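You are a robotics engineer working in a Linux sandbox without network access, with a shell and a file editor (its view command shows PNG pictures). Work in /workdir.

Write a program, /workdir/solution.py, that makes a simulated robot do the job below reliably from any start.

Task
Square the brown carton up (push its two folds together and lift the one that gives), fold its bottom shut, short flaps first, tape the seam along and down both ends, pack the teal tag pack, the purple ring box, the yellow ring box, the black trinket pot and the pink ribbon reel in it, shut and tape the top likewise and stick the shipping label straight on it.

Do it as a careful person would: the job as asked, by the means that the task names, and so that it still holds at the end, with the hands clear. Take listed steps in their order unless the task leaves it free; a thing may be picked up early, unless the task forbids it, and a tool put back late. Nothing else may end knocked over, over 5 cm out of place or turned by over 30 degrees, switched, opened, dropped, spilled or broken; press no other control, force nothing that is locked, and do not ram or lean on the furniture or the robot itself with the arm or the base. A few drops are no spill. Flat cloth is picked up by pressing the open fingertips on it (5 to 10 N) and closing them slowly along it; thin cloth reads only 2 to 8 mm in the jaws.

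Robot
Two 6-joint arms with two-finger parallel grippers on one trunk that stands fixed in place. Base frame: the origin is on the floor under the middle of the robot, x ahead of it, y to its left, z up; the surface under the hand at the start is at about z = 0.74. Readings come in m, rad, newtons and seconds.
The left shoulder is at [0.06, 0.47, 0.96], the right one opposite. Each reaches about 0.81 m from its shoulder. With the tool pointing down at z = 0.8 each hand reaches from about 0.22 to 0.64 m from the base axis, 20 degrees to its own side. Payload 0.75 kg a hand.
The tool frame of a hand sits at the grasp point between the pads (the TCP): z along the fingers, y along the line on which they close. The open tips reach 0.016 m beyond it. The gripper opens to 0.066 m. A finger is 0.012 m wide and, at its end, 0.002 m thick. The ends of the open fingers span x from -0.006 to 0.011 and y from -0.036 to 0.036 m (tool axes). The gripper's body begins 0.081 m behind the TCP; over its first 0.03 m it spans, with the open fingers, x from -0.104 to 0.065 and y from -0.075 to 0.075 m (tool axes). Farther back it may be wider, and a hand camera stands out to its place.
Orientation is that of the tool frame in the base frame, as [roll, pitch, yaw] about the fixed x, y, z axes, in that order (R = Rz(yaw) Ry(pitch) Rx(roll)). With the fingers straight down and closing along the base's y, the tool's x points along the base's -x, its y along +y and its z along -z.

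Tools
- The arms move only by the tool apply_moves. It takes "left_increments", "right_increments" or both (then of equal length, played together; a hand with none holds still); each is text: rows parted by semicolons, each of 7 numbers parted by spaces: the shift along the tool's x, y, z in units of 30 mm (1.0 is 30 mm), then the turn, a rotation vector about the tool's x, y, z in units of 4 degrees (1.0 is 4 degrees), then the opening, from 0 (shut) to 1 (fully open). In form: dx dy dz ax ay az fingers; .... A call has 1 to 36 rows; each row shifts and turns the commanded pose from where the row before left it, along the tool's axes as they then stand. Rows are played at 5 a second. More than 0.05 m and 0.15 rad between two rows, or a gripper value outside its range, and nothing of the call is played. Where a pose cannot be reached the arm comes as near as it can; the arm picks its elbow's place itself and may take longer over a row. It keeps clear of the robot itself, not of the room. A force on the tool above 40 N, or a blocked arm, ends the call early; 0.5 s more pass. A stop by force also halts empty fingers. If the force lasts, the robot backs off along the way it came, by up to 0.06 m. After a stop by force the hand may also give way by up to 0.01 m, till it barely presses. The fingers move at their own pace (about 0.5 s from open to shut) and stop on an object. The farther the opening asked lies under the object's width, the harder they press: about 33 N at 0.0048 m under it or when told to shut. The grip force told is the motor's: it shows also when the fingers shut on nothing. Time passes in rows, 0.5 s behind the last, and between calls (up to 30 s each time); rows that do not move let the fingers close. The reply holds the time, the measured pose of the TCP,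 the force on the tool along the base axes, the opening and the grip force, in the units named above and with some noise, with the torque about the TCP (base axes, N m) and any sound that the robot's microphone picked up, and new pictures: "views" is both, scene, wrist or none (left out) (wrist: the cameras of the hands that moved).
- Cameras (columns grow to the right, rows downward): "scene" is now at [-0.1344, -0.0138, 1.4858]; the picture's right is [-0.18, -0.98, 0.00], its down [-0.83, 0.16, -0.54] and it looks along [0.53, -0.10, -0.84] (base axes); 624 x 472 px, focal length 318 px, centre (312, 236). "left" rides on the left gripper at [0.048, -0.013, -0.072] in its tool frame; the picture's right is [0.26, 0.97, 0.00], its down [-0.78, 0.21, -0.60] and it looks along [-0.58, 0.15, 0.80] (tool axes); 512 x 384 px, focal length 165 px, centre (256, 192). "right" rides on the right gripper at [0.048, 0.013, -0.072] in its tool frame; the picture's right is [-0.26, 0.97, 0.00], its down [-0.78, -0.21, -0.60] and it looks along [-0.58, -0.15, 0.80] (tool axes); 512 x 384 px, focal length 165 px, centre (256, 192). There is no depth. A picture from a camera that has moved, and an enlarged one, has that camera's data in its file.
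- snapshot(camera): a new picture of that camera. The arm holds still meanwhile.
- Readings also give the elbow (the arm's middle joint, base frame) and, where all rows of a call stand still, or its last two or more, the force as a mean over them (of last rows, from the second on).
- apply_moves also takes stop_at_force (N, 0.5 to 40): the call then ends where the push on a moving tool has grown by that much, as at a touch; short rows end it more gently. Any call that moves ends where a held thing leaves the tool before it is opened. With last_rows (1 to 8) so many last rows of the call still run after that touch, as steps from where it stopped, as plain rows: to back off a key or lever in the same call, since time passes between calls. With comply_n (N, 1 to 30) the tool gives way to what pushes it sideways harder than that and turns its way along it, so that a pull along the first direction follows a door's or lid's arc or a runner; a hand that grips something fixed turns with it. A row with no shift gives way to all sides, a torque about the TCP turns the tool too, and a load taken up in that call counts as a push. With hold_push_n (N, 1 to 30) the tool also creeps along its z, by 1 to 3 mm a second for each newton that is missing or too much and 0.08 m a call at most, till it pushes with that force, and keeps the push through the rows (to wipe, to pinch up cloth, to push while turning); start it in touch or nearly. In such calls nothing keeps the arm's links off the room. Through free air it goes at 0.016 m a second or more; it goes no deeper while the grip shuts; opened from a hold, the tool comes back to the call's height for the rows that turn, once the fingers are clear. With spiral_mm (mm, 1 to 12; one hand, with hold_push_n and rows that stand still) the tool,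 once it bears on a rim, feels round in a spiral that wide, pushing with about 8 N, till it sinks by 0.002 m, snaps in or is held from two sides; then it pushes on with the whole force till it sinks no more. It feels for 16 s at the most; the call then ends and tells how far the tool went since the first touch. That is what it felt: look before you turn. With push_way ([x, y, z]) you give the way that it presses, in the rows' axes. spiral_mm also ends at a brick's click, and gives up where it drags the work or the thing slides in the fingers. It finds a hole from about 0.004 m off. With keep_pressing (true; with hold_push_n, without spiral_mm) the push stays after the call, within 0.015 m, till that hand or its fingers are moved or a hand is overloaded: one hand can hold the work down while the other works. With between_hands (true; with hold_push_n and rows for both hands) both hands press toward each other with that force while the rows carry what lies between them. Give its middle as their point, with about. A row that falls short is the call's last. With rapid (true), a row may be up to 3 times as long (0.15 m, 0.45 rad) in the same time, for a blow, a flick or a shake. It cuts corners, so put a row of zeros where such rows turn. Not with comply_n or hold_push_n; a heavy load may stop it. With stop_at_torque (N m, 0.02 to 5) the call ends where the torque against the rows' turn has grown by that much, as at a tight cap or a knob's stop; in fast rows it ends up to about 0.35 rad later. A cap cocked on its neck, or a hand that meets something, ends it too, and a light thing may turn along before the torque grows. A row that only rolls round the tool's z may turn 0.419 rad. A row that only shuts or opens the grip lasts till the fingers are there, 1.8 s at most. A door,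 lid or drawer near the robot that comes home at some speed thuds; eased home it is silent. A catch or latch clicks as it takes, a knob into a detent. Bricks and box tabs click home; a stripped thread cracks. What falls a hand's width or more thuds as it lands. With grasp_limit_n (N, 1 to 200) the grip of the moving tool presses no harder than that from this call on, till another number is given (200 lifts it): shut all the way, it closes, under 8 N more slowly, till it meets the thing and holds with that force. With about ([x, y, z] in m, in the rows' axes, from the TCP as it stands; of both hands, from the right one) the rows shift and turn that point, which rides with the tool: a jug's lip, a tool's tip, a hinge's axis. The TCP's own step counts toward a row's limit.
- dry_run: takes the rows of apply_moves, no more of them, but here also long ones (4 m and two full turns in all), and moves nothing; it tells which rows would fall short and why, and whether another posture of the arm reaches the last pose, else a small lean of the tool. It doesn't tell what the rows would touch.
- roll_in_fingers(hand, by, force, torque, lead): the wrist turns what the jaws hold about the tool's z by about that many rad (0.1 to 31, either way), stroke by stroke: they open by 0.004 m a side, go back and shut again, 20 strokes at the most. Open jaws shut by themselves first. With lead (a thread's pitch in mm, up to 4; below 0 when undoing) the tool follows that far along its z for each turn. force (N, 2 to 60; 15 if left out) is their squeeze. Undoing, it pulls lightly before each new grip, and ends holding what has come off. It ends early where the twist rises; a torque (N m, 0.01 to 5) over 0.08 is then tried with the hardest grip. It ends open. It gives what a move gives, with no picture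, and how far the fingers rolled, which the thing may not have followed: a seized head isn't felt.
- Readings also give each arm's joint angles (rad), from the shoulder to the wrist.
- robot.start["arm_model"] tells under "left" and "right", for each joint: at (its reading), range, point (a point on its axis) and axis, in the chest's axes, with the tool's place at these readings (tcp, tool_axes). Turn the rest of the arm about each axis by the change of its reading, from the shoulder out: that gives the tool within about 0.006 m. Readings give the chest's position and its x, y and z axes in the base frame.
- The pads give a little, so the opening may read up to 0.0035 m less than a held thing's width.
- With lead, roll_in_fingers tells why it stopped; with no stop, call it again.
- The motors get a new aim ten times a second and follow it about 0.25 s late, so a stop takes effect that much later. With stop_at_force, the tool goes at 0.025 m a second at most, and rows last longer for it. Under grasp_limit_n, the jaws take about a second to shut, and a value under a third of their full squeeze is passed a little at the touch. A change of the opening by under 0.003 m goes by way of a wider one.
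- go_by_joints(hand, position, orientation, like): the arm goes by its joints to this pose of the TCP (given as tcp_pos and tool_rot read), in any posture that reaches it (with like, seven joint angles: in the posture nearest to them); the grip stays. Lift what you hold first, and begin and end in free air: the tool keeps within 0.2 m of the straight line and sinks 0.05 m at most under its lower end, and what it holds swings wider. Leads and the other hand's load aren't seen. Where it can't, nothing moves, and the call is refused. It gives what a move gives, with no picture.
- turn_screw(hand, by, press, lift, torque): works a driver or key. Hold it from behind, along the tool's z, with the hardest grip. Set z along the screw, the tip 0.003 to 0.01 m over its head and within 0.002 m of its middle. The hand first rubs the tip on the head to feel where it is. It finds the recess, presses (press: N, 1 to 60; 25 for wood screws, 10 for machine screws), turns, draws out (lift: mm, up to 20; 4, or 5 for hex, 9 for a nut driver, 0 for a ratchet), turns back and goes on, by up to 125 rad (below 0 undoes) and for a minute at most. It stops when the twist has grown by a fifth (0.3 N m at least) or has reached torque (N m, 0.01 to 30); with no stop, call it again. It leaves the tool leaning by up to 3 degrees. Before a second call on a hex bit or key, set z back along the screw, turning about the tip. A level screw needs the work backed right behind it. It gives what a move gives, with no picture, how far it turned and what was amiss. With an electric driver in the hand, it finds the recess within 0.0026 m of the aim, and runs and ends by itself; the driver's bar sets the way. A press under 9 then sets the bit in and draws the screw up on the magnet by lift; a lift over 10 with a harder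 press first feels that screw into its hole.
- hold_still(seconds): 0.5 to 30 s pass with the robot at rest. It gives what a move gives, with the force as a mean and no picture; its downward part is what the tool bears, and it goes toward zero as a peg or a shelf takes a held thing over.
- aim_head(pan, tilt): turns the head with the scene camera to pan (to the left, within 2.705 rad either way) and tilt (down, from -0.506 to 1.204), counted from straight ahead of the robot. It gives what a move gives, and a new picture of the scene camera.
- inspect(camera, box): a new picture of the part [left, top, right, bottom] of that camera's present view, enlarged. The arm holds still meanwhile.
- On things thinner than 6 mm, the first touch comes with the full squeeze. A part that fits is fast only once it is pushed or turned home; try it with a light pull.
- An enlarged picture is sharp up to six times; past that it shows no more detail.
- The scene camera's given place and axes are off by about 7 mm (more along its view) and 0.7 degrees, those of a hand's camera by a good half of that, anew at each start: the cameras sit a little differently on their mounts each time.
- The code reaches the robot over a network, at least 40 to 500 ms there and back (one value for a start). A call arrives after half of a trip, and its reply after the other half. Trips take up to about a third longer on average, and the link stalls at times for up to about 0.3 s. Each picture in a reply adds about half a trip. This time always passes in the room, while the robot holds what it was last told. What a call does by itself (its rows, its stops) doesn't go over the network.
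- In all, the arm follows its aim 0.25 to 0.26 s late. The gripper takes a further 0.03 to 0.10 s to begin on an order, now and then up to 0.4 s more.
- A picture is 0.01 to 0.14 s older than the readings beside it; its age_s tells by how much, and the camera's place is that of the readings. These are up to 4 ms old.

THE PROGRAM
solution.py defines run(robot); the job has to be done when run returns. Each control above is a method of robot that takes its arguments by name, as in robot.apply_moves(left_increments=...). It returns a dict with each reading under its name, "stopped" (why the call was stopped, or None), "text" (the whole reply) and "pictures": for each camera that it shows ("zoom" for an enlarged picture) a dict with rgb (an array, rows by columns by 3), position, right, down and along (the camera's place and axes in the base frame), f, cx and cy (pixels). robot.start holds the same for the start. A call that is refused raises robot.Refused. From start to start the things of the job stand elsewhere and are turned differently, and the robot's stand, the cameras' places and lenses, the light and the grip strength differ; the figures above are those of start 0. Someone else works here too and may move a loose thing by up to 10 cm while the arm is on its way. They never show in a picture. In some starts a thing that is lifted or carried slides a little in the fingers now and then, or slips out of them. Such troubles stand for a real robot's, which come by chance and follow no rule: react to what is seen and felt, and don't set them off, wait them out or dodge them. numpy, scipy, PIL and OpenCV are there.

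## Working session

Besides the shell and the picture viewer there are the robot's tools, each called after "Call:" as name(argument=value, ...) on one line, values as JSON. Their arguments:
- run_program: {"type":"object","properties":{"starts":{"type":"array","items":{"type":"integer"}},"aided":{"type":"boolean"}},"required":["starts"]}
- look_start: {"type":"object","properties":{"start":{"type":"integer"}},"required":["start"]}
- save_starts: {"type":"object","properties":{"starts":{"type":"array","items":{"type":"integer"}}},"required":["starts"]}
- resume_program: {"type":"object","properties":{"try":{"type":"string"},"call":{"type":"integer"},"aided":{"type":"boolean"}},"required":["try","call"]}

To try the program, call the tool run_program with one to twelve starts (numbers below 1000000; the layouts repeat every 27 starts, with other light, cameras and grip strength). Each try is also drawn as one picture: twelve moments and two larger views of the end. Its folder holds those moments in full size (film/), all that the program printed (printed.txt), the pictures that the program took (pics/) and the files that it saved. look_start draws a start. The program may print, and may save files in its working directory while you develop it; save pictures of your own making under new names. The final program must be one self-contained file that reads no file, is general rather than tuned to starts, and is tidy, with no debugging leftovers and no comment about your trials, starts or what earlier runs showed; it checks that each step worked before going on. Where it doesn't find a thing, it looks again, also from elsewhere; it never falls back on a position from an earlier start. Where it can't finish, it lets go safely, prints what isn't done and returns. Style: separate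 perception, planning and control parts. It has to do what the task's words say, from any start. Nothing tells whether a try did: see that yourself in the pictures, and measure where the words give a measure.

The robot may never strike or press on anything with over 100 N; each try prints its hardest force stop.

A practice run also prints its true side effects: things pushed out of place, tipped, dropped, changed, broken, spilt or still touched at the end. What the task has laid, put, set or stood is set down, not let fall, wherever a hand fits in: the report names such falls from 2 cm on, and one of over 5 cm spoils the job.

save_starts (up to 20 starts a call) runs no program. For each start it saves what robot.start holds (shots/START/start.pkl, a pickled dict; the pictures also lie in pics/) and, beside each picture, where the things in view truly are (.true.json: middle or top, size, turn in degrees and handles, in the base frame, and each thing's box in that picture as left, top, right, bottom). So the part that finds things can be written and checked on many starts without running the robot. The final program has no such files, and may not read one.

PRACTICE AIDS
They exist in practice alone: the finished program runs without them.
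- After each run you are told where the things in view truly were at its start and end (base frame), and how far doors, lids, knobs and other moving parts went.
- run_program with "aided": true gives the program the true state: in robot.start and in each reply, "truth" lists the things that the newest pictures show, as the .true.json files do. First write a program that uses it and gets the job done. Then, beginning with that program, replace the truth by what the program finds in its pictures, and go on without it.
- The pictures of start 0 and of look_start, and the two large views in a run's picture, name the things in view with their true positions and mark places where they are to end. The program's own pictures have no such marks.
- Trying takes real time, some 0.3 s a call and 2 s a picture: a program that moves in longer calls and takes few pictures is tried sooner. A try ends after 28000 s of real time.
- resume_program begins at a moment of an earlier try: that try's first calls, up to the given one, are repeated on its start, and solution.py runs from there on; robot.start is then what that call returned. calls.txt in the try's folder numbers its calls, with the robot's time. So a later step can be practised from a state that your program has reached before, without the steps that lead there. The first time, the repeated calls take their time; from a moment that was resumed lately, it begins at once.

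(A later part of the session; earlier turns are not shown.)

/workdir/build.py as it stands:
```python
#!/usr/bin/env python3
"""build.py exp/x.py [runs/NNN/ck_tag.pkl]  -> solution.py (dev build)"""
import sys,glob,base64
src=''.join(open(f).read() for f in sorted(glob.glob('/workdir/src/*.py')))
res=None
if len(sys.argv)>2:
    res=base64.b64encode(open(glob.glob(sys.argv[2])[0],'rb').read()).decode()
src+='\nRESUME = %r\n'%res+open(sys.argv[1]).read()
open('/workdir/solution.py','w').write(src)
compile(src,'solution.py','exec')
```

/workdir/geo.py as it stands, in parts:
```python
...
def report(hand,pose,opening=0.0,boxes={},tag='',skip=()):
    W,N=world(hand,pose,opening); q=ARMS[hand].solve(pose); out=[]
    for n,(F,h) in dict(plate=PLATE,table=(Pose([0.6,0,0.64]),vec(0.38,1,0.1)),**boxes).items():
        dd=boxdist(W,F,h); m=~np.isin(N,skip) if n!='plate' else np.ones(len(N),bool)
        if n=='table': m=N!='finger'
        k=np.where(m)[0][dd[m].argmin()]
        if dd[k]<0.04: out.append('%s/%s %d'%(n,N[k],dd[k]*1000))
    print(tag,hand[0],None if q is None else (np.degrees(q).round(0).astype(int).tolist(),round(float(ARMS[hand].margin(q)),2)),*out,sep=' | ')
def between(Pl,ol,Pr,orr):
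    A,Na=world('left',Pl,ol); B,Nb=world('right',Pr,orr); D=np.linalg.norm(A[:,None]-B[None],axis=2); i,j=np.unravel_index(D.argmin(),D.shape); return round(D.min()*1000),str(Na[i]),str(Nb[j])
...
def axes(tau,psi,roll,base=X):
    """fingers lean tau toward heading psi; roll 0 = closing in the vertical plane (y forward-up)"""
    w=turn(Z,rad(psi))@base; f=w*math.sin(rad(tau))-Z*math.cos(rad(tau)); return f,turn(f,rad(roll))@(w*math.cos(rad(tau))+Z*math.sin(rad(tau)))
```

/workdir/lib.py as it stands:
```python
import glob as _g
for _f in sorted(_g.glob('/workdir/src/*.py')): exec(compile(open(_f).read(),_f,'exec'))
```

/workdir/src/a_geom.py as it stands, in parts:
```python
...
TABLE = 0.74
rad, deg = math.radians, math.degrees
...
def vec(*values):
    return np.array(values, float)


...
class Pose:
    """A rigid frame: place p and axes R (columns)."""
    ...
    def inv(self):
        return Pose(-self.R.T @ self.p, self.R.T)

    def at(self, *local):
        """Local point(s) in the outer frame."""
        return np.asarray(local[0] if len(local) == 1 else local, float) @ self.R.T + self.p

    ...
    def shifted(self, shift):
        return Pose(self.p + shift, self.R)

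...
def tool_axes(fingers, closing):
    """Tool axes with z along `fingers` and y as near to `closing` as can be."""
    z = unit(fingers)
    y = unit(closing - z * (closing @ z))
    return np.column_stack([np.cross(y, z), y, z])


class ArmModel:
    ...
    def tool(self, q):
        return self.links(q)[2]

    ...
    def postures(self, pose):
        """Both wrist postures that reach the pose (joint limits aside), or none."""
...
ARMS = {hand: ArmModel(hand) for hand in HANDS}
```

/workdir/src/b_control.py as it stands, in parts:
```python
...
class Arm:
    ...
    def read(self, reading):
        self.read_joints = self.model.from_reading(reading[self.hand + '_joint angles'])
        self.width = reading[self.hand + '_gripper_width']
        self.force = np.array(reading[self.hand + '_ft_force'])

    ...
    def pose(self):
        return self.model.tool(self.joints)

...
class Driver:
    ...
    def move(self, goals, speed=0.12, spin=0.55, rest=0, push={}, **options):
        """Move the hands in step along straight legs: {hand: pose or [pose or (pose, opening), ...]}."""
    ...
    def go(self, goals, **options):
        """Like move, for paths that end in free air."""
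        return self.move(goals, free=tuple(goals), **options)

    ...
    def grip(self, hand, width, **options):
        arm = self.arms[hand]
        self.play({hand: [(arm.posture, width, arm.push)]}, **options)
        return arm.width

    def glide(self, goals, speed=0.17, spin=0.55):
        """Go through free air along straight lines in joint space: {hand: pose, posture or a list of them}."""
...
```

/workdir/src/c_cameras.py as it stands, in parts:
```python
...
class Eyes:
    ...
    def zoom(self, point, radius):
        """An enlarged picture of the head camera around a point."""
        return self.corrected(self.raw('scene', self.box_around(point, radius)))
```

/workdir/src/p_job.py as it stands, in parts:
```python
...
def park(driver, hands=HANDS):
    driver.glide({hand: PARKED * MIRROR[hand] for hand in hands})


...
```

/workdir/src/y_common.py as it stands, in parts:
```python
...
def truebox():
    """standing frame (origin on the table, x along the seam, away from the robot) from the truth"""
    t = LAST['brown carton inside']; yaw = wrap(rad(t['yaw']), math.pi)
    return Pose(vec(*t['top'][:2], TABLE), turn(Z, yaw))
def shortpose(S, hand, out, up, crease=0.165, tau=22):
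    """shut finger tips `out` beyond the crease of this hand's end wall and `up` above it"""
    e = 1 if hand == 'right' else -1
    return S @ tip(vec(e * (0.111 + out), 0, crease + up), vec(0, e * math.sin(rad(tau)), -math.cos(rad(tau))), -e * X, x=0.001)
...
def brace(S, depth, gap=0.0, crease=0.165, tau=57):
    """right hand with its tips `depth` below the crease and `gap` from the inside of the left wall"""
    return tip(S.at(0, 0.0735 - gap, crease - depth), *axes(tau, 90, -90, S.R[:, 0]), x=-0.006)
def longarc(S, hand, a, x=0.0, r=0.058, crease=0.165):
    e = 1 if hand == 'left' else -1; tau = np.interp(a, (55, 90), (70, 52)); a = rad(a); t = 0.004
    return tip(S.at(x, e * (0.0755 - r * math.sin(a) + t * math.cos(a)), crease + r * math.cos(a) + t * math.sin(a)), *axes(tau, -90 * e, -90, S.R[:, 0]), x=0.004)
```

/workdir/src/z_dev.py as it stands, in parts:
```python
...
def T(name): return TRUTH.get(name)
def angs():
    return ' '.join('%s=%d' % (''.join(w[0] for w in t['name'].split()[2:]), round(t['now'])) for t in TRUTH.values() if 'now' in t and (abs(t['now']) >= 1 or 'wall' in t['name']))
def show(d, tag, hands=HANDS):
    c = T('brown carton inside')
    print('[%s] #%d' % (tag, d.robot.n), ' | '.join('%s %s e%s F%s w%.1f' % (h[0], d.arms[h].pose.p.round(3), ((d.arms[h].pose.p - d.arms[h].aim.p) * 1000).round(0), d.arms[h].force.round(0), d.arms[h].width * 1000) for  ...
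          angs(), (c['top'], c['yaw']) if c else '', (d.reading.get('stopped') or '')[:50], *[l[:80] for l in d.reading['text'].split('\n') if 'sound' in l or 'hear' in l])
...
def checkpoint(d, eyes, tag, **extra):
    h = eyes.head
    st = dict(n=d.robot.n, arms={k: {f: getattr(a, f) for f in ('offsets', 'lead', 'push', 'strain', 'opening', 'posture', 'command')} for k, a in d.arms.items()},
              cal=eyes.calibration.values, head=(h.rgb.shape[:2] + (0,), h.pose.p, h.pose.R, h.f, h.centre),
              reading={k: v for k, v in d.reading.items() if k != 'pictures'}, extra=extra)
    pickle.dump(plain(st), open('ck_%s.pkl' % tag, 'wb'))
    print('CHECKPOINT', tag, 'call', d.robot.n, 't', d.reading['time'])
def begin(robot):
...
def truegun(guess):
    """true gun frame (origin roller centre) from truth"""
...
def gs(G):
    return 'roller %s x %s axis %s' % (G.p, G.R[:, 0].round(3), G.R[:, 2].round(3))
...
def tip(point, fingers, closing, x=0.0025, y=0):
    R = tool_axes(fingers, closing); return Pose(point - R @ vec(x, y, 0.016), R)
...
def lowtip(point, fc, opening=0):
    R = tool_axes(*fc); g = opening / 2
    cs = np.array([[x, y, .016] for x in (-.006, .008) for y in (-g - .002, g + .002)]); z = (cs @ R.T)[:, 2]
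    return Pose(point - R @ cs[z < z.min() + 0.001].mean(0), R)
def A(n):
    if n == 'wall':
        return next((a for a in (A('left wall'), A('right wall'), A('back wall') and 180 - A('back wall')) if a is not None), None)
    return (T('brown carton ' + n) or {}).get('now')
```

View /workdir/tmp/m.png

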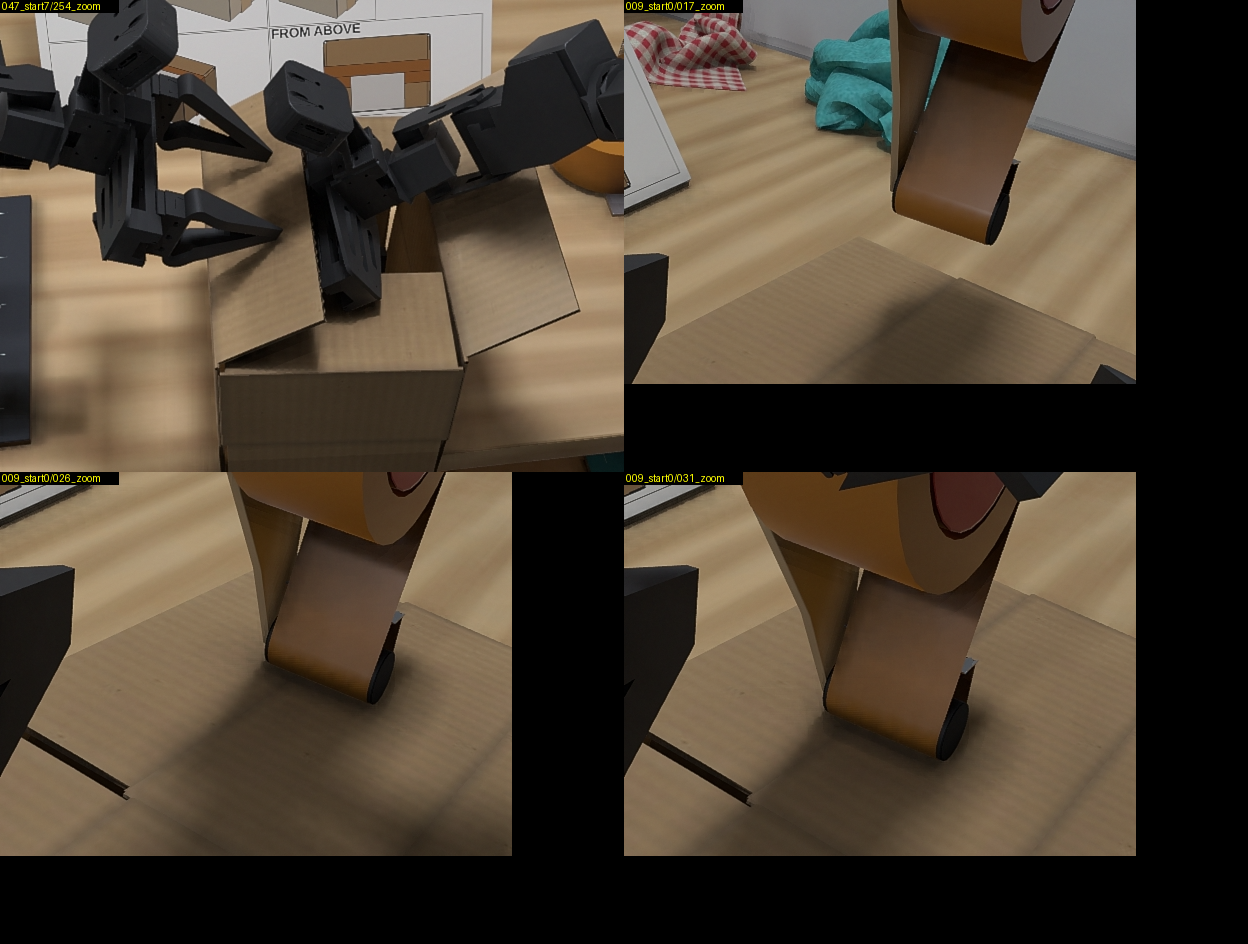

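```bash
cd /workdir && cat >> src/y_common.py <<'E'
def straddle(S, x, up, crease=0.165):
    return lowtip(S.at(x, 0, crease + 0.005 + up), axes(45, -45, -90, S.R[:, 0]), 0.066)
def gunpose(S, x, z, g):
    ex = S.R @ vec(math.cos(rad(g)), 0, math.sin(rad(g))); ez = -S.R[:, 1]
    return Pose(S.at(x, 0, z), np.column_stack([ex, np.cross(ez, ex), ez]))
GRIP = Pose((-0.183, 0.035, -0.007), tool_axes(vec(math.cos(rad(58)), 0, -math.sin(rad(58))), Y))
E
cat > tmp/c.py <<'E'
from geo import *
S=Pose(vec(0.365,-0.10,TABLE))
for c in (0.165,0.091):
    report('left',straddle(S,-0.06,0,c),0.066,tag='str')
    for x,z,g in ((.15,-.045,272),(.125,-.045,272),(.125,.0,274),(.11,.018,276),(0.04,.018,280),(-.04,0.018,300),(-.11,.018,320),(-.125,0,325),(-.125,-.045,325),(-.125,-.05,304)):
        P=gunpose(S,x,c+z,g)@GRIP; report('right',P,0.025,tag=str((x,z,g))); print('     ',between(straddle(S,-0.06,0,c),0.066,P,0.025))
for G in (Pose([0.641,-0.595,0.769]),Pose([.677,-.467,.769])):
    report('right',G@GRIP,0.066); report('right',(G@GRIP).shifted(0.2*Z),0.066)
E
python3 - < tmp/c.py
cat > exp/e34.py <<'E'
def run(robot):
    d,eyes,st=begin(robot)
    S=st['S']
    def say(tag): print(tag,angs(),d.left.force.round(),d.right.force.round(),[LAST['brown carton inside'][k] for k in ('top','yaw')])
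    d.move({'right':brace(S,-0.012,0.072,tau=56)},speed=0.06); say('R out')
    d.go({'right':brace(S,-0.09,0.2,tau=60)}); say('R out')
    S=truebox()
    d.move({'left':[longarc(S,'left',a) for a in (70,80,90)]},speed=0.06,push={'left':-12*Z}); say('L down')
    d.right.opening=0.066
    out=longarc(S,'right',-62).shifted(-0.03*S.R[:,1])
    d.go({'right':[out.shifted(0.06*Z),out]}); say('R ready')
    for a in ((-60,-40,-20,0),(20,40),(60,75)):
        d.move({'right':[longarc(S,'right',b) for b in a]},speed=0.07); say(a)
    d.move({'right':longarc(S,'right',90)},speed=0.06,push={'right':-12*Z}); say('R down')
    S=truebox()
    d.go({'left':[longarc(S,'left',70),longarc(S,'left',45),longarc(S,'left',35).shifted(0.03*Z),straddle(S,-0.075,0.06)]}); say('L up')
    print(between(straddle(S,-0.075,0),0.066,d.right.pose,0.066) if 0 else '')
    d.move({'left':straddle(S,-0.075,0.0)},speed=0.06); say('L on')
    d.move({'left':straddle(S,-0.075,0.0)},push={'left':-22*Z}); say('L press')
    d.go({'right':longarc(S,'right',90).shifted(vec(0,-0.05,0.06))}); say('R off')
    eyes.zoom(S.at(0,0,0.16),0.16)
    park(d,['right'])
    eyes.zoom(vec(0.53,-0.42,0.76),0.2)
    checkpoint(d,eyes,'shut',S=truebox())
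    print(T('red tape gun'))
    G=truegun(Pose([.677,-.467,.769])); print(gs(G)); P=G@GRIP
    d.glide({'right':P.shifted(0.08*Z)}); d.go({'right':P},speed=0.08); d.grip('right',0); show(d,'grip',['right'])
    hold=d.right.pose.inv()@truegun(G); print(GRIP.inv(),hold)
    d.move({'right':P.shifted(0.15*Z)},speed=0.08,push={'right':5*Z}); show(d,'lift',['right'])
    hold=d.right.pose.inv()@truegun(G); print(hold)
    checkpoint(d,eyes,'gun',S=truebox(),G=G,hold=hold)
E
cat > tmp/c.py <<'E'
from geo import *
S=Pose(vec(0.365,-0.10,TABLE))
for x in (0,0.02,0.04): print(x,between(straddle(S,-0.075,0),0.066,longarc(S,'right',90,x),0.066),between(straddle(S,-0.06,0),0.066,longarc(S,'right',90,x),0.066))
E
python3 - < tmp/c.py
```

```text
str | l | ([-73, 32, 80, 39, 32, -55], 0.58)
(0.15, -0.045, 272) | r | ([23, 36, 58, 57, 67, 98], 0.52)
      (147, 'd405', 'rail')
(0.125, -0.045, 272) | r | ([25, 30, 67, 58, 64, 95], 0.61)
      (124, 'd405', 'rail')
(0.125, 0.0, 274) | r | ([25, 27, 63, 55, 67, 100], 0.66)
      (130, 'd405', 'rail')
(0.11, 0.018, 276) | r | ([26, 22, 68, 54, 65, 100], 0.75)
      (119, 'd405', 'rail')
(0.04, 0.018, 280) | r | ([32, 6, 91, 56, 54, 94], 1.03)
      (61, 'd405', 'finger')
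(-0.04, 0.018, 300) | r | ([54, -18, 122, 50, 22, 89], 0.87)
      (3, 'd405', 'finger')
(-0.11, 0.018, 320) | r | ([91, -24, 138, -95, 25, -130], 0.59)
      (59, 'wrist', 'finger')
(-0.125, 0, 325) | r | ([100, -19, 142, -106, 37, -117], 0.52)
      (77, 'wrist', 'finger')
(-0.125, -0.045, 325) | r | ([100, -12, 146, -119, 41, -100], 0.44)
      (58, 'rail', 'finger')
(-0.125, -0.05, 304) | r | ([77, -20, 140, -120, 7, -95], 0.56)
      (27, 'rail', 'finger')
str | l | ([-73, 39, 84, 52, 25, -70], 0.46)
(0.15, -0.045, 272) | r | ([23, 39, 67, 62, 61, 87], 0.47)
      (147, 'd405', 'rail')
(0.125, -0.045, 272) | r | ([25, 34, 75, 64, 58, 83], 0.55)
      (124, 'd405', 'rail')
(0.125, 0.0, 274) | r | ([25, 29, 74, 61, 60, 88], 0.63)
      (130, 'd405', 'rail')
(0.11, 0.018, 276) | r | ([26, 24, 80, 61, 58, 87], 0.72)
      (119, 'd405', 'rail')
(0.04, 0.018, 280) | r | ([32, 10, 101, 66, 47, 78], 0.97)
      (61, 'd405', 'finger')
(-0.04, 0.018, 300) | r | ([54, -12, 132, 94, 17, 43], 0.7)
      (3, 'd405', 'finger')
(-0.11, 0.018, 320) | r | ([91, -14, 146, -127, 32, -93], 0.44)
      (59, 'wrist', 'finger')
(-0.125, 0, 325) | r | ([100, -6, 149, -126, 45, -90], 0.41)
      (77, 'wrist', 'finger')
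(-0.125, -0.045, 325) | r | ([100, 5, 150, -135, 54, -77], 0.38) | plate/rail 35
      (58, 'rail', 'finger')
(-0.125, -0.05, 304) | r | ([77, -8, 147, 15, -23, 131], 0.43)
      (27, 'rail', 'finger')
 | r | ([-17, 25, 130, 126, 11, -142], 0.43)
 | r | ([-17, -4, 121, 16, 34, -28], 0.9)
 | r | ([7, 28, 125, -142, 6, 148], 0.32)
 | r | ([7, 0, 115, -6, 33, 11], 0.98)
0 (29, 'finger', 'finger') (28, 'finger', 'finger')
0.02 (41, 'finger', 'finger') (31, 'finger', 'finger')
0.04 (56, 'finger', 'finger') (44, 'finger', 'finger')
```

```bash
cd /workdir && python3 - <<'E'
s=open('exp/e34.py').read()
s=s.replace("""    print(between(straddle(S,-0.075,0),0.066,d.right.pose,0.066) if 0 else '')\n""","")
s=s.replace("""    d.glide({'right':P.shifted(0.08*Z)}); d.go({'right':P},speed=0.08); d.grip""","""    M=ARMS['right']; q=min(M.postures(P),key=lambda q:abs(q[3])); print(np.degrees(q))
    def stiff(p):
        w=optimize.least_squares(lambda a:M.tool(np.r_[a,q[3:]]).p-p,q[:3]).x; return np.r_[w,q[3:]]
    d.glide({'right':[stiff(P.p+vec(-0.02,0,0.12)),stiff(P.p+vec(-0.01,0,0.04))]}); show(d,'pre',['right']); print(np.degrees(d.right.joints))
    d.glide({'right':q},speed=0.06); show(d,'at',['right']); print(np.degrees(d.right.joints))
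    d.grip""")
s=s.replace("""    d.move({'right':P.shifted(0.15*Z)},speed=0.08,push={'right':5*Z}); show(d,'lift',['right'])""","""    d.glide({'right':[stiff(P.p+0.05*Z),stiff(P.p+0.15*Z)]},speed=0.08); show(d,'lift',['right'])""")
s=s.replace("hold=d.right.pose.inv()@truegun(G); print(hold)","hold=d.right.pose.inv()@truegun(d.right.pose@hold); print(hold)")
open('exp/e34.py','w').write(s)
E
./build.py exp/e34.py runs/047_start7/ck_held.pkl
```

```text
(no output)
```

Call:
resume_program(try="047_start7", call=214, aided=true)

```text
start 7: the program crashed; ended at 286 s after 28 calls; force stops 1, the hardest at 45 N; side effects: none; picture: runs/048_start7/film.png
truly, at the start (base frame, m): brown carton middle [0.419, -0.052, 0.742], turned -85.0 degrees; teal tag pack middle [0.54, 0.212, 0.76], turned -90.0 degrees; brown carton inside top [0.379, -0.055, 0.818], turned -85.0 degrees; purple ring box middle [0.369, 0.262, 0.768], turned -90.0 degrees; yellow ring box middle [0.369, 0.162, 0.768], turned -90.0 degrees; black trinket pot middle [0.456, 0.262, 0.771], turned -90.0 degrees; pink ribbon reel middle [0.456, 0.162, 0.761], turned -90.0 degrees; shipping label middle [0.66, 0.194, 0.815], turned -89.0 degrees; brown carton left bottom flap middle [0.336, -0.023, 0.748], turned to 0.0 degrees (shut 90.0, open 0.0); brown carton front bottom flap middle [0.335, -0.058, 0.742], turned to 0.0 degrees (shut 90.0, open 0.0); black work board middle [0.454, 0.212, 0.744], turned -90.0 degrees; brown carton left wall middle [0.416, -0.017, 0.748], turned to 2.0 degrees (shut 90.0, open 0.0); brown carton back bottom flap middle [0.347, -0.208, 0.751], turned to 0.0 degrees (shut 90.0, open 0.0); brown carton back wall middle [0.431,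 -0.201, 0.751], turned to 178.0 degrees (shut 90.0, open 0.0); brown carton left top flap middle [0.496, -0.01, 0.748], turned to 0.0 degrees (shut 90.0, open 0.0); brown carton front top flap middle [0.502, -0.045, 0.742], turned to 0.0 degrees (shut 90.0, open 0.0)
truly, at the end (base frame, m): brown carton middle [0.371, -0.249, 0.861], turned 174.0 degrees; teal tag pack middle [0.54, 0.212, 0.76], turned -90.0 degrees; brown carton inside top [0.363, -0.325, 0.901], turned 174.0 degrees; purple ring box middle [0.369, 0.262, 0.768], turned -90.0 degrees; yellow ring box middle [0.369, 0.162, 0.768], turned -90.0 degrees; black trinket pot middle [0.456, 0.262, 0.771], turned -90.0 degrees; pink ribbon reel middle [0.456, 0.162, 0.761], turned -90.0 degrees; shipping label middle [0.66, 0.194, 0.815], turned -89.0 degrees; brown carton right wall middle [0.252, -0.314, 0.861], turned to 90.0 degrees (shut 90.0, open 0.0); brown carton front bottom flap middle [0.37, -0.259, 0.943], turned to 15.8 degrees (shut 90.0, open 0.0); brown carton front top flap middle [0.372, -0.243, 0.777], turned to -9.4 degrees (shut 90.0, open 0.0); brown carton right bottom flap middle [0.29, -0.318, 0.91], turned to 80.0 degrees (shut 90.0, open 0.0); brown carton right top flap middle [0.253, -0.315, 0.781], turned to 0.6 degrees (shut 90.0, open 0.0); brown carton back bottom flap middle [0.355, -0.405, 0.945], turned to -5.9 degrees (shut 90.0, open 0.0); brown carton left bottom flap middle [0.437, -0.333, 0.91], turned to 79.6 degrees (shut 90.0, open 0.0); brown carton back wall middle [0.356, -0.402, 0.861], turned to 90.0 degrees (shut 90.0, open 0.0)
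truly, parts that move: brown carton left bottom flap turns from 90 (shut) to 0 (open) degrees: 0 at the start, -13.2 to 115.9 on the way, 79.6 at the end; brown carton front bottom flap turns from 90 (shut) to 0 (open) degrees: 0 at the start, -68.8 to 59.3 on the way, 15.8 at the end; brown carton left wall turns from 90 (shut) to 0 (open) degrees: 2 at the start, 2 to 90.6 on the way, 90 at the end; brown carton back bottom flap turns from 90 (shut) to 0 (open) degrees: 0 at the start, -99.8 to 16.7 on the way, -5.9 at the end; brown carton back wall turns from 90 (shut) to 0 (open) degrees: 178 at the start, 89.4 to 178 on the way, 90 at the end; brown carton left top flap turns from 90 (shut) to 0 (open) degrees: 0 at the start, -1.2 to 0 on the way, -1.2 at the end; brown carton front top flap turns from 90 (shut) to 0 (open) degrees: 0 at the start, -12.2 to 2.3 on the way, -9.4 at the end; brown carton right bottom flap turns from 90 (shut) to 0 (open) degrees: -0 at the start, -0 to 113.5 on the way, 80 at the end
R out fbf=34 lbf=88 rbf=82 bw=93 lw=87 bbf=-55 rw=87 ftf=-2 [-1.  2.  3.] [ 3.  2. -2.] [[0.372, -0.136, 0.901], 178.0]
R out fbf=24 bbf=-55 lbf=88 rbf=77 bw=93 lw=87 rw=87 ftf=-2 [-0.  2.  2.] [ 3.  0. -0.] [[0.371, -0.145, 0.901], 179.0]
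L down fbf=23 bbf=-55 lbf=88 ftf=-1 rbf=77 bw=93 lw=87 rw=87 [-4.  5.  0.] [ 3.  2. -1.] [[0.37, -0.204, 0.901], 179.0]
R ready bbf=-71 fbf=23 bw=93 lbf=88 ftf=-1 rbf=77 lw=87 rw=87 [-3.  4.  2.] [ 1. -2.  4.] [[0.37, -0.204, 0.901], 179.0]
(-60, -40, -20, 0) fbf=22 bbf=-39 lbf=88 rbf=77 bw=92 lw=88 rw=88 [-2.  5.  1.] [-0. -2. -2.] [[0.37, -0.203, 0.901], 178.0]
(20, 40) fbf=22 bbf=-2 lbf=88 rbf=77 bw=92 lw=88 rw=88 [-2.  4.  0.] [-4. -5. 15.] [[0.371, -0.202, 0.901], 179.0]
(60, 75) fbf=13 lbf=78 bbf=13 rbf=78 bw=90 lw=90 rw=90 [-4.  9.  3.] [-3. -9. 22.] [[0.37, -0.201, 0.901], 178.0]
R down fbf=13 lbf=78 bbf=13 rbf=78 ftf=2 lw=90 bw=90 rw=90 [ 0.  0. -0.] [-0. -1.  4.] [[0.371, -0.199, 0.901], 178.0]
L up fbf=14 lbf=78 bbf=14 rbf=78 ftf=1 lw=90 bw=90 rw=90 [-1.  3. -0.] [ 1. -1.  0.] [[0.386, -0.223, 0.902], 177.0]
L on fbf=14 lbf=79 bbf=15 rbf=79 lw=90 bw=90 ftf=-12 rw=90 [-3. 38. -1.] [  0. -26.   6.] [[0.399, -0.26, 0.901], 179.0]
L press fbf=15 lbf=80 bbf=16 rbf=80 lw=90 ftf=-12 bw=90 rw=90 [ 5. 25. 18.] [ -2. -25.   4.] [[0.399, -0.262, 0.901], 179.0]
  MISS right 0.024 [ 0.37   -0.2766  0.982 ] time: 279.6
left_tcp_pos: [0.2896, -0.1761, 0.8663]
left_tool_rot: [3.138, 0.644, 2.386]
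left_ft_force: [0.0, -0.2, 2.1]
left_moment: [0.07, 0.03, 0.07]
left_gripper_width: 0.0662
left_grasp_force: 0.0
left_joint angles: [1.325, 1.005, 0.0, 0.712, -0.428, 0.909, 0.747]
left_elbow: [0.1291, 0.1938, 1
R off fbf=16 lbf=80 ftf=-9 rbf=80 rw=90 bw=90 lw=90 [ 0. -0.  2.] [ 3.  1. -1.] [[0.36, -0.295, 0.901], -173.0]
CHECKPOINT shut call 242 t 285.1
None
Traceback (most recent call last):
  File "solution.py", line 773, in run
    G=truegun(Pose([.677,-.467,.769])); print(gs(G)); P=G@GRIP
                                              ~~^^^
  File "solution.py", line 708, in gs
    return 'roller %s x %s axis %s' % (G.p, G.R[:, 0].round(3), G.R[:, 2].round(3))
                                       ^^^
AttributeError: 'NoneType' object has no attribute 'p'
```

```bash
cd /workdir
cat >> src/y_common.py <<'E'
def wedge(S, a, s=0.02, crease=0.165, tau=10, y=-0.035, wide=0.0):
    """right hand's pose and opening with the short flaps at angle a lying against the backs of its fingers"""
    a = rad(a)
    P = tip(S.at(0, y, crease + 0.075 * math.cos(a)), *axes(tau, 90, 90, S.R[:, 0]))
    return P.shifted(s * P.R[:, 2]), min(0.066, 2 * (0.11 - 0.075 * math.sin(a) - 0.002 - 0.38 * s) + wide)
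E
cat > tmp/c.py <<'E'
from geo import *
S=Pose(vec(0.365,-0.10,TABLE))
for c in (0.165,0.091):
  for a in (40,66,90):
    P,o=wedge(S,a,crease=c); report('right',P,o,tag=str((a,round(o,3)))); print([np.degrees(q).round() for q in ARMS['right'].postures(P)])
  for b in (0,45,70,90): print(b,between(longarc(S,'left',b,crease=c),0.066,P,o))
report('right',shortpose(S,'right',-0.01,0.1,tau=30))
E
python3 - < tmp/c.py
```

```text
(40, 0.066) | r | ([44, 15, 90, 8, 68, 132], 0.6)
[array([ 44.,  15.,  90.,   8.,  68., 132.]), array([  44.,   15.,   90., -172.,  -68.,  -48.])]
(66, 0.064) | r | ([44, 17, 93, 8, 63, 131], 0.61)
[array([ 44.,  17.,  93.,   8.,  63., 131.]), array([  44.,   17.,   93., -172.,  -63.,  -49.])]
(90, 0.051) | r | ([44, 19, 96, 8, 58, 130], 0.62)
[array([ 44.,  19.,  96.,   8.,  58., 130.]), array([  44.,   19.,   96., -172.,  -58.,  -50.])]
0 (66, 'finger', 'cube')
45 (34, 'finger', 'cube')
70 (37, 'finger', 'cube')
90 (34, 'finger', 'finger')
(40, 0.066) | r | ([44, 21, 97, 9, 56, 130], 0.63)
[array([ 44.,  21.,  97.,   9.,  56., 130.]), array([  44.,   21.,   97., -171.,  -56.,  -50.])]
(66, 0.064) | r | ([44, 23, 99, 9, 51, 129], 0.65)
[array([ 44.,  23.,  99.,   9.,  51., 129.]), array([  44.,   23.,   99., -171.,  -51.,  -51.])]
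(90, 0.051) | r | ([44, 26, 100, 10, 47, 128], 0.67)
[array([ 44.,  26., 100.,  10.,  47., 128.]), array([  44.,   26.,  100., -170.,  -47.,  -52.])]
0 (66, 'finger', 'cube')
45 (34, 'finger', 'cube')
70 (37, 'finger', 'cube')
90 (34, 'finger', 'finger')
 | r | ([33, 26, 67, 26, 72, -62], 0.69)
```

```bash
cd /workdir && cat > exp/e35.py <<'E'
def run(robot):
    d,eyes,st=begin(robot)
    def say(tag): print(tag,angs(),d.left.force.round(),d.right.force.round(),round(d.right.width*1000,1),d.reading['right_grasp_force'],[LAST['brown carton inside'][k] for k in ('top','yaw')])
    S=truebox()
    d.left.opening=d.right.opening=0.066
    out=longarc(S,'left',-45).shifted(0.03*S.R[:,1])
    hi=wedge(S,66)[0].shifted(0.05*Z)
    d.glide({'left':[out.shifted(vec(0,0.02,0.09)),out],'right':[hi.shifted(0.05*Z),hi]})
    d.go({'left':out,'right':wedge(S,66)[0].shifted(0.025*Z)}); say('over')
    checkpoint(d,eyes,'over',S=S)
    d.move({'right':(wedge(S,66)[0],0.066)},speed=0.05); say(66)
    for a in (74,82,90,96): d.move({'right':wedge(S,a,wide=0.003)},speed=0.03,rest=2); say(a)
    eyes.zoom(S.at(0,0,0.16),0.13)
    checkpoint(d,eyes,'wedge',S=S)
    for a in ((-40,-20,0),(20,40),(55,),(70,),(85,)):
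        d.move({'left':[longarc(S,'left',b) for b in a]},speed=0.06); say(a)
    d.move({'left':longarc(S,'left',90)},speed=0.06,push={'left':-14*Z}); say('L down')
    eyes.zoom(S.at(0,0,0.16),0.13)
    checkpoint(d,eyes,'first',S=S)
E
./build.py exp/e35.py runs/047_start7/ck_short.pkl
```

```text
(no output)
```

Call:
resume_program(try="047_start7", call=191, aided=true)

```text
start 7: the program ran to its end; ended at 261 s after 28 calls; force stops 1, the hardest at 40 N; side effects: carton front bottom is still touched; carton left bottom is still touched; carton right bottom is still touched; picture: runs/049_start7/film.png
truly, at the start (base frame, m): brown carton middle [0.419, -0.052, 0.742], turned -85.0 degrees; teal tag pack middle [0.54, 0.212, 0.76], turned -90.0 degrees; brown carton inside top [0.379, -0.055, 0.818], turned -85.0 degrees; purple ring box middle [0.369, 0.262, 0.768], turned -90.0 degrees; yellow ring box middle [0.369, 0.162, 0.768], turned -90.0 degrees; black trinket pot middle [0.456, 0.262, 0.771], turned -90.0 degrees; pink ribbon reel middle [0.456, 0.162, 0.761], turned -90.0 degrees; shipping label middle [0.66, 0.194, 0.815], turned -89.0 degrees; brown carton left bottom flap middle [0.336, -0.023, 0.748], turned to 0.0 degrees (shut 90.0, open 0.0); brown carton front bottom flap middle [0.335, -0.058, 0.742], turned to 0.0 degrees (shut 90.0, open 0.0); black work board middle [0.454, 0.212, 0.744], turned -90.0 degrees; brown carton left wall middle [0.416, -0.017, 0.748], turned to 2.0 degrees (shut 90.0, open 0.0); brown carton back bottom flap middle [0.347, -0.208, 0.751], turned to 0.0 degrees (shut 90.0, open 0.0); brown carton back wall middle [0.431, -0.201, 0.751], turned to 178.0 degrees (shut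 90.0, open 0.0); brown carton left top flap middle [0.496, -0.01, 0.748], turned to 0.0 degrees (shut 90.0, open 0.0); brown carton front top flap middle [0.502, -0.045, 0.742], turned to 0.0 degrees (shut 90.0, open 0.0)
truly, at the end (base frame, m): brown carton middle [0.399, -0.065, 0.861], turned 178.0 degrees; teal tag pack middle [0.54, 0.212, 0.76], turned -90.0 degrees; brown carton inside top [0.397, -0.143, 0.899], turned 178.0 degrees; purple ring box middle [0.369, 0.262, 0.768], turned -90.0 degrees; yellow ring box middle [0.369, 0.162, 0.768], turned -90.0 degrees; black trinket pot middle [0.456, 0.262, 0.771], turned -90.0 degrees; pink ribbon reel middle [0.456, 0.162, 0.761], turned -90.0 degrees; shipping label middle [0.66, 0.194, 0.815], turned -89.0 degrees; brown carton front bottom flap middle [0.399, -0.079, 0.942], turned to 18.4 degrees (shut 90.0, open 0.0); brown carton back wall middle [0.394, -0.219, 0.857], turned to 90.3 degrees (shut 90.0, open 0.0); brown carton back bottom flap middle [0.393, -0.252, 0.924], turned to -55.2 degrees (shut 90.0, open 0.0); brown carton left bottom flap middle [0.471, -0.145, 0.906], turned to 81.7 degrees (shut 90.0, open 0.0); brown carton right bottom flap middle [0.322, -0.141, 0.907], turned to 80.2 degrees (shut 90.0, open 0.0); brown carton left wall middle [0.508, -0.145, 0.859], turned to 89.7 degrees (shut 90.0, open 0.0); brown carton right wall middle [0.285, -0.139, 0.859], turned to 89.7 degrees (shut 90.0, open 0.0); brown carton back top flap middle [0.394, -0.205, 0.776], turned to 18.9 degrees (shut 90.0, open 0.0)
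truly, parts that move: brown carton left bottom flap turns from 90 (shut) to 0 (open) degrees: 0 at the start, -13.2 to 115.9 on the way, 81.7 at the end; brown carton front bottom flap turns from 90 (shut) to 0 (open) degrees: 0 at the start, -68.8 to 18.4 on the way, 18.4 at the end; brown carton left wall turns from 90 (shut) to 0 (open) degrees: 2 at the start, 2 to 90.6 on the way, 89.7 at the end; brown carton back bottom flap turns from 90 (shut) to 0 (open) degrees: 0 at the start, -99.8 to 0 on the way, -55.2 at the end; brown carton back wall turns from 90 (shut) to 0 (open) degrees: 178 at the start, 89.4 to 178 on the way, 90.3 at the end; brown carton left top flap turns from 90 (shut) to 0 (open) degrees: 0 at the start, -1.2 to 0 on the way, -1.2 at the end; brown carton front top flap turns from 90 (shut) to 0 (open) degrees: 0 at the start, 0 to 2 on the way, 2 at the end; brown carton right bottom flap turns from 90 (shut) to 0 (open) degrees: -0 at the start, -0 to 113.5 on the way, 80.2 at the end
over fbf=-37 bbf=-55 lbf=66 rbf=64 bw=92 lw=88 rw=88 [ 3. -1. -1.] [0. 0. 2.] 66.1 0.0 [[0.37, -0.103, 0.901], 177.0]
CHECKPOINT over call 195 t 240.2
66 fbf=-37 bbf=-55 bw=92 rbf=64 lbf=75 rw=88 lw=88 [ 3. -2. -1.] [-0. -1.  3.] 66.0 0.0 [[0.374, -0.103, 0.901], 178.0]
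74 fbf=-37 bbf=-55 bw=92 rbf=66 lbf=68 rw=88 lw=88 [ 4. -2. -1.] [-0. -0.  8.] 58.2 0.0 [[0.374, -0.103, 0.901], 178.0]
82 fbf=-37 bw=92 bbf=-55 rbf=68 lbf=70 rw=88 lw=88 btf=-1 [ 2. -2. -1.] [-2. -1. 11.] 51.7 0.0 [[0.374, -0.101, 0.901], 178.0]
90 fbf=-37 bw=92 bbf=-55 rbf=73 lbf=74 rw=88 lw=88 btf=-4 [ 2. -1. -1.] [-2. -1. 16.] 48.1 0.0 [[0.375, -0.098, 0.901], 178.0]
96 fbf=-37 bw=92 bbf=-55 rbf=77 lbf=78 rw=88 lw=88 btf=-4 [ 1. -2. -2.] [-2. -1. 18.] 45.0 0.0 [[0.375, -0.098, 0.901], 178.0]
CHECKPOINT wedge call 206 t 249.0
(-40, -20, 0) fbf=2 bw=92 bbf=-55 rbf=78 lbf=78 rw=88 lw=88 btf=-4 [-4.  6. -1.] [-4. -3. 17.] 44.8 0.1 [[0.375, -0.098, 0.901], 178.0]
(20, 40) fbf=15 bw=90 bbf=-55 lbf=79 rbf=78 lw=90 rw=90 btf=7 [-8. 20.  6.] [ -4. -14.  20.] 44.5 0.2 [[0.382, -0.114, 0.901], 178.0]
(55,) fbf=16 bw=90 bbf=-55 lbf=80 rbf=79 lw=90 rw=90 btf=13 [-8. 24. 11.] [ -3. -18.  18.] 44.1 0.1 [[0.387, -0.123, 0.9], 178.0]
(70,) fbf=17 bw=90 bbf=-55 lbf=81 rbf=79 lw=90 rw=90 btf=18 [-9. 26. 16.] [ -5. -23.  17.] 44.0 0.3 [[0.39, -0.13, 0.899], 178.0]
(85,) fbf=18 bw=90 bbf=-55 lbf=82 rbf=80 lw=90 rw=90 btf=18 [1. 1. 3.] [-1. -1.  5.] 43.6 0.2 [[0.394, -0.134, 0.9], 178.0]
L down fbf=18 bw=90 bbf=-55 lbf=82 rbf=80 lw=90 rw=90 btf=19 [-3. 20. 25.] [-3. -9.  4.] 44.0 0.2 [[0.397, -0.143, 0.899], 178.0]
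CHECKPOINT first call 219 t 260.3
```

```bash
cd /workdir && cat > exp/e36.py <<'E'
def run(robot):
    d,eyes,st=begin(robot)
    def say(tag): print(tag,angs(),d.left.force.round(),d.right.force.round(),round(d.right.width*1000,1),round(d.right.opening*1000,1),'tipz %.4f'%(d.right.pose.at(0,0,0.016)[2]-0.905),[LAST['brown carton inside'][k] for k in ('top','yaw')])
    S=st['S']; F={'right':-8*Z}
    d.move({'right':(wedge(S,66,0.017)[0],0.066)},speed=0.04); say(66)
    d.move({'right':(wedge(S,66,0.017)[0],0.066)},speed=0.04,push=F,rest=2); say(66)
    for a in ((70,74),(78,82),(86,90),(94,)): d.move({'right':[wedge(S,b,0.017,wide=0.002) for b in a]},speed=0.03,rest=2,push=F); say(a)
    eyes.zoom(S.at(0,0,0.16),0.13)
    checkpoint(d,eyes,'wedge',S=S)
    if A('left bottom flap')<84: return
    for a in ((-40,-20,0),(20,40),(55,),(70,),(85,)):
        d.move({'left':[longarc(S,'left',b) for b in a]},speed=0.06); say(a)
    d.move({'left':longarc(S,'left',90)},speed=0.06,push={'left':-14*Z}); say('L down')
    eyes.zoom(S.at(0,0,0.16),0.13)
    checkpoint(d,eyes,'first',S=S)
E
./build.py exp/e36.py runs/049_start7/ck_over.pkl
```

```text
(no output)
```

Call:
resume_program(try="049_start7", call=195, aided=true)

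```text
start 7: the program ran to its end; ended at 252 s after 13 calls; force stops 0; side effects: carton left bottom is still touched; carton right bottom is still touched; picture: runs/050_start7/film.png
truly, at the start (base frame, m): brown carton middle [0.419, -0.052, 0.742], turned -85.0 degrees; teal tag pack middle [0.54, 0.212, 0.76], turned -90.0 degrees; brown carton inside top [0.379, -0.055, 0.818], turned -85.0 degrees; purple ring box middle [0.369, 0.262, 0.768], turned -90.0 degrees; yellow ring box middle [0.369, 0.162, 0.768], turned -90.0 degrees; black trinket pot middle [0.456, 0.262, 0.771], turned -90.0 degrees; pink ribbon reel middle [0.456, 0.162, 0.761], turned -90.0 degrees; shipping label middle [0.66, 0.194, 0.815], turned -89.0 degrees; brown carton left bottom flap middle [0.336, -0.023, 0.748], turned to 0.0 degrees (shut 90.0, open 0.0); brown carton front bottom flap middle [0.335, -0.058, 0.742], turned to 0.0 degrees (shut 90.0, open 0.0); black work board middle [0.454, 0.212, 0.744], turned -90.0 degrees; brown carton left wall middle [0.416, -0.017, 0.748], turned to 2.0 degrees (shut 90.0, open 0.0); brown carton back bottom flap middle [0.347, -0.208, 0.751], turned to 0.0 degrees (shut 90.0, open 0.0); brown carton back wall middle [0.431, -0.201, 0.751], turned to 178.0 degrees (shut 90.0, open 0.0); brown carton left top flap middle [0.496, -0.01, 0.748], turned to 0.0 degrees (shut 90.0, open 0.0); brown carton front top flap middle [0.502, -0.045, 0.742], turned to 0.0 degrees (shut 90.0, open 0.0)
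truly, at the end (base frame, m): brown carton middle [0.377, -0.023, 0.861], turned 178.0 degrees; teal tag pack middle [0.54, 0.212, 0.76], turned -90.0 degrees; brown carton inside top [0.374, -0.1, 0.901], turned 178.0 degrees; purple ring box middle [0.369, 0.262, 0.768], turned -90.0 degrees; yellow ring box middle [0.369, 0.162, 0.768], turned -90.0 degrees; black trinket pot middle [0.456, 0.262, 0.771], turned -90.0 degrees; pink ribbon reel middle [0.456, 0.162, 0.761], turned -90.0 degrees; shipping label middle [0.66, 0.194, 0.815], turned -89.0 degrees; brown carton back wall middle [0.366, -0.176, 0.861], turned to 92.1 degrees (shut 90.0, open 0.0); brown carton front bottom flap middle [0.378, 0.0, 0.937], turned to -37.0 degrees (shut 90.0, open 0.0); brown carton back bottom flap middle [0.365, -0.208, 0.929], turned to -55.2 degrees (shut 90.0, open 0.0); brown carton right bottom flap middle [0.297, -0.098, 0.908], turned to 82.6 degrees (shut 90.0, open 0.0); brown carton left bottom flap middle [0.445, -0.101, 0.908], turned to 83.3 degrees (shut 90.0, open 0.0); brown carton right wall middle [0.259, -0.095, 0.861], turned to 87.9 degrees (shut 90.0, open 0.0); brown carton left wall middle [0.483, -0.104, 0.861], turned to 87.9 degrees (shut 90.0, open 0.0); brown carton back top flap middle [0.366, -0.179, 0.778], turned to -3.5 degrees (shut 90.0, open 0.0)
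truly, parts that move: brown carton left bottom flap turns from 90 (shut) to 0 (open) degrees: 0 at the start, 0 to 83.3 on the way, 83.3 at the end; brown carton front bottom flap turns from 90 (shut) to 0 (open) degrees: 0 at the start, -37 to 0 on the way, -37 at the end; brown carton left wall turns from 90 (shut) to 0 (open) degrees: 2 at the start, 2 to 88 on the way, 87.9 at the end; brown carton back bottom flap turns from 90 (shut) to 0 (open) degrees: 0 at the start, -55.3 to 0 on the way, -55.2 at the end; brown carton back wall turns from 90 (shut) to 0 (open) degrees: 178 at the start, 92 to 178 on the way, 92.1 at the end; brown carton left top flap turns from 90 (shut) to 0 (open) degrees: 0 at the start, 0 to 0 on the way, 0 at the end; brown carton front top flap turns from 90 (shut) to 0 (open) degrees: 0 at the start, 0 to 2 on the way, 2 at the end; brown carton right bottom flap turns from 90 (shut) to 0 (open) degrees: 64.5 at the start, 64.4 to 82.6 on the way, 82.6 at the end
66 fbf=-37 bbf=-55 bw=92 lbf=73 rbf=64 lw=88 rw=88 [ 1. -3. -2.] [-1.  0.  2.] 66.0 66.0 tipz 0.0143 [[0.374, -0.104, 0.901], 178.0]
66 fbf=-37 bbf=-55 bw=92 rbf=66 lbf=77 rw=88 lw=88 [ 4. -2. -1.] [3. 1. 6.] 64.0 66.0 tipz 0.0079 [[0.374, -0.105, 0.901], 178.0]
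(70, 74) fbf=-37 bbf=-55 bw=92 rbf=64 lbf=65 rw=88 lw=88 btf=-2 [ 3. -1. -1.] [-2. -0. 15.] 56.4 60.9 tipz 0.0013 [[0.374, -0.102, 0.901], 178.0]
(78, 82) fbf=-37 bw=92 bbf=-55 rbf=69 lbf=70 rw=88 lw=88 btf=-2 [ 3. -1. -1.] [-2. -0. 17.] 51.6 56.5 tipz -0.0038 [[0.374, -0.101, 0.901], 178.0]
(86, 90) fbf=-37 bw=92 bbf=-55 rbf=74 lbf=75 rw=88 lw=88 btf=-3 [ 3. -1. -2.] [-5. -1. 20.] 46.8 55.1 tipz -0.0103 [[0.374, -0.1, 0.901], 178.0]
(94,) bw=92 fbf=-37 bbf=-55 rbf=80 lbf=81 rw=88 lw=88 btf=-4 [ 2. -1. -1.] [-2. -0. 15.] 43.1 55.4 tipz -0.0188 [[0.374, -0.099, 0.901], 178.0]
CHECKPOINT wedge call 208 t 251.0
```

```bash
cd /workdir && cat > exp/e36.py <<'E'
def run(robot):
    d,eyes,st=begin(robot)
    def say(tag): print(tag,angs(),d.left.force.round(),d.right.force.round(),round(d.right.width*1000,1),round(d.right.opening*1000,1),'tipz %.4f'%(d.right.pose.at(0,0,0.016)[2]-0.905),[LAST['brown carton inside'][k] for k in ('top','yaw')])
    S=st['S']; F={'right':-8*Z}
    def W(z): return wedge(S,90,0)[0].shifted(z*Z)
    d.move({'right':(W(-0.003),0.060)},speed=0.04); say(0)
    d.move({'right':(W(-0.005),0.060)},speed=0.04,push=F,rest=1); say(0)
    for z,w in ((-0.016,0.053),(-0.027,0.047),(-0.036,0.047)): d.move({'right':(W(z),w)},speed=0.03,rest=1,push=F); say(z)
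    eyes.zoom(S.at(0,0,0.16),0.13)
    checkpoint(d,eyes,'wedge',S=S)
    if A('left bottom flap')<84: return
    for a in ((-40,-20,0),(20,40),(55,),(70,),(85,)):
        d.move({'left':[longarc(S,'left',b) for b in a]},speed=0.06); say(a)
    d.move({'left':longarc(S,'left',90)},speed=0.06,push={'left':-14*Z}); say('L down')
    eyes.zoom(S.at(0,0,0.16),0.13)
    checkpoint(d,eyes,'first',S=S)
E
./build.py exp/e36.py runs/049_start7/ck_over.pkl
```

```text
(no output)
```

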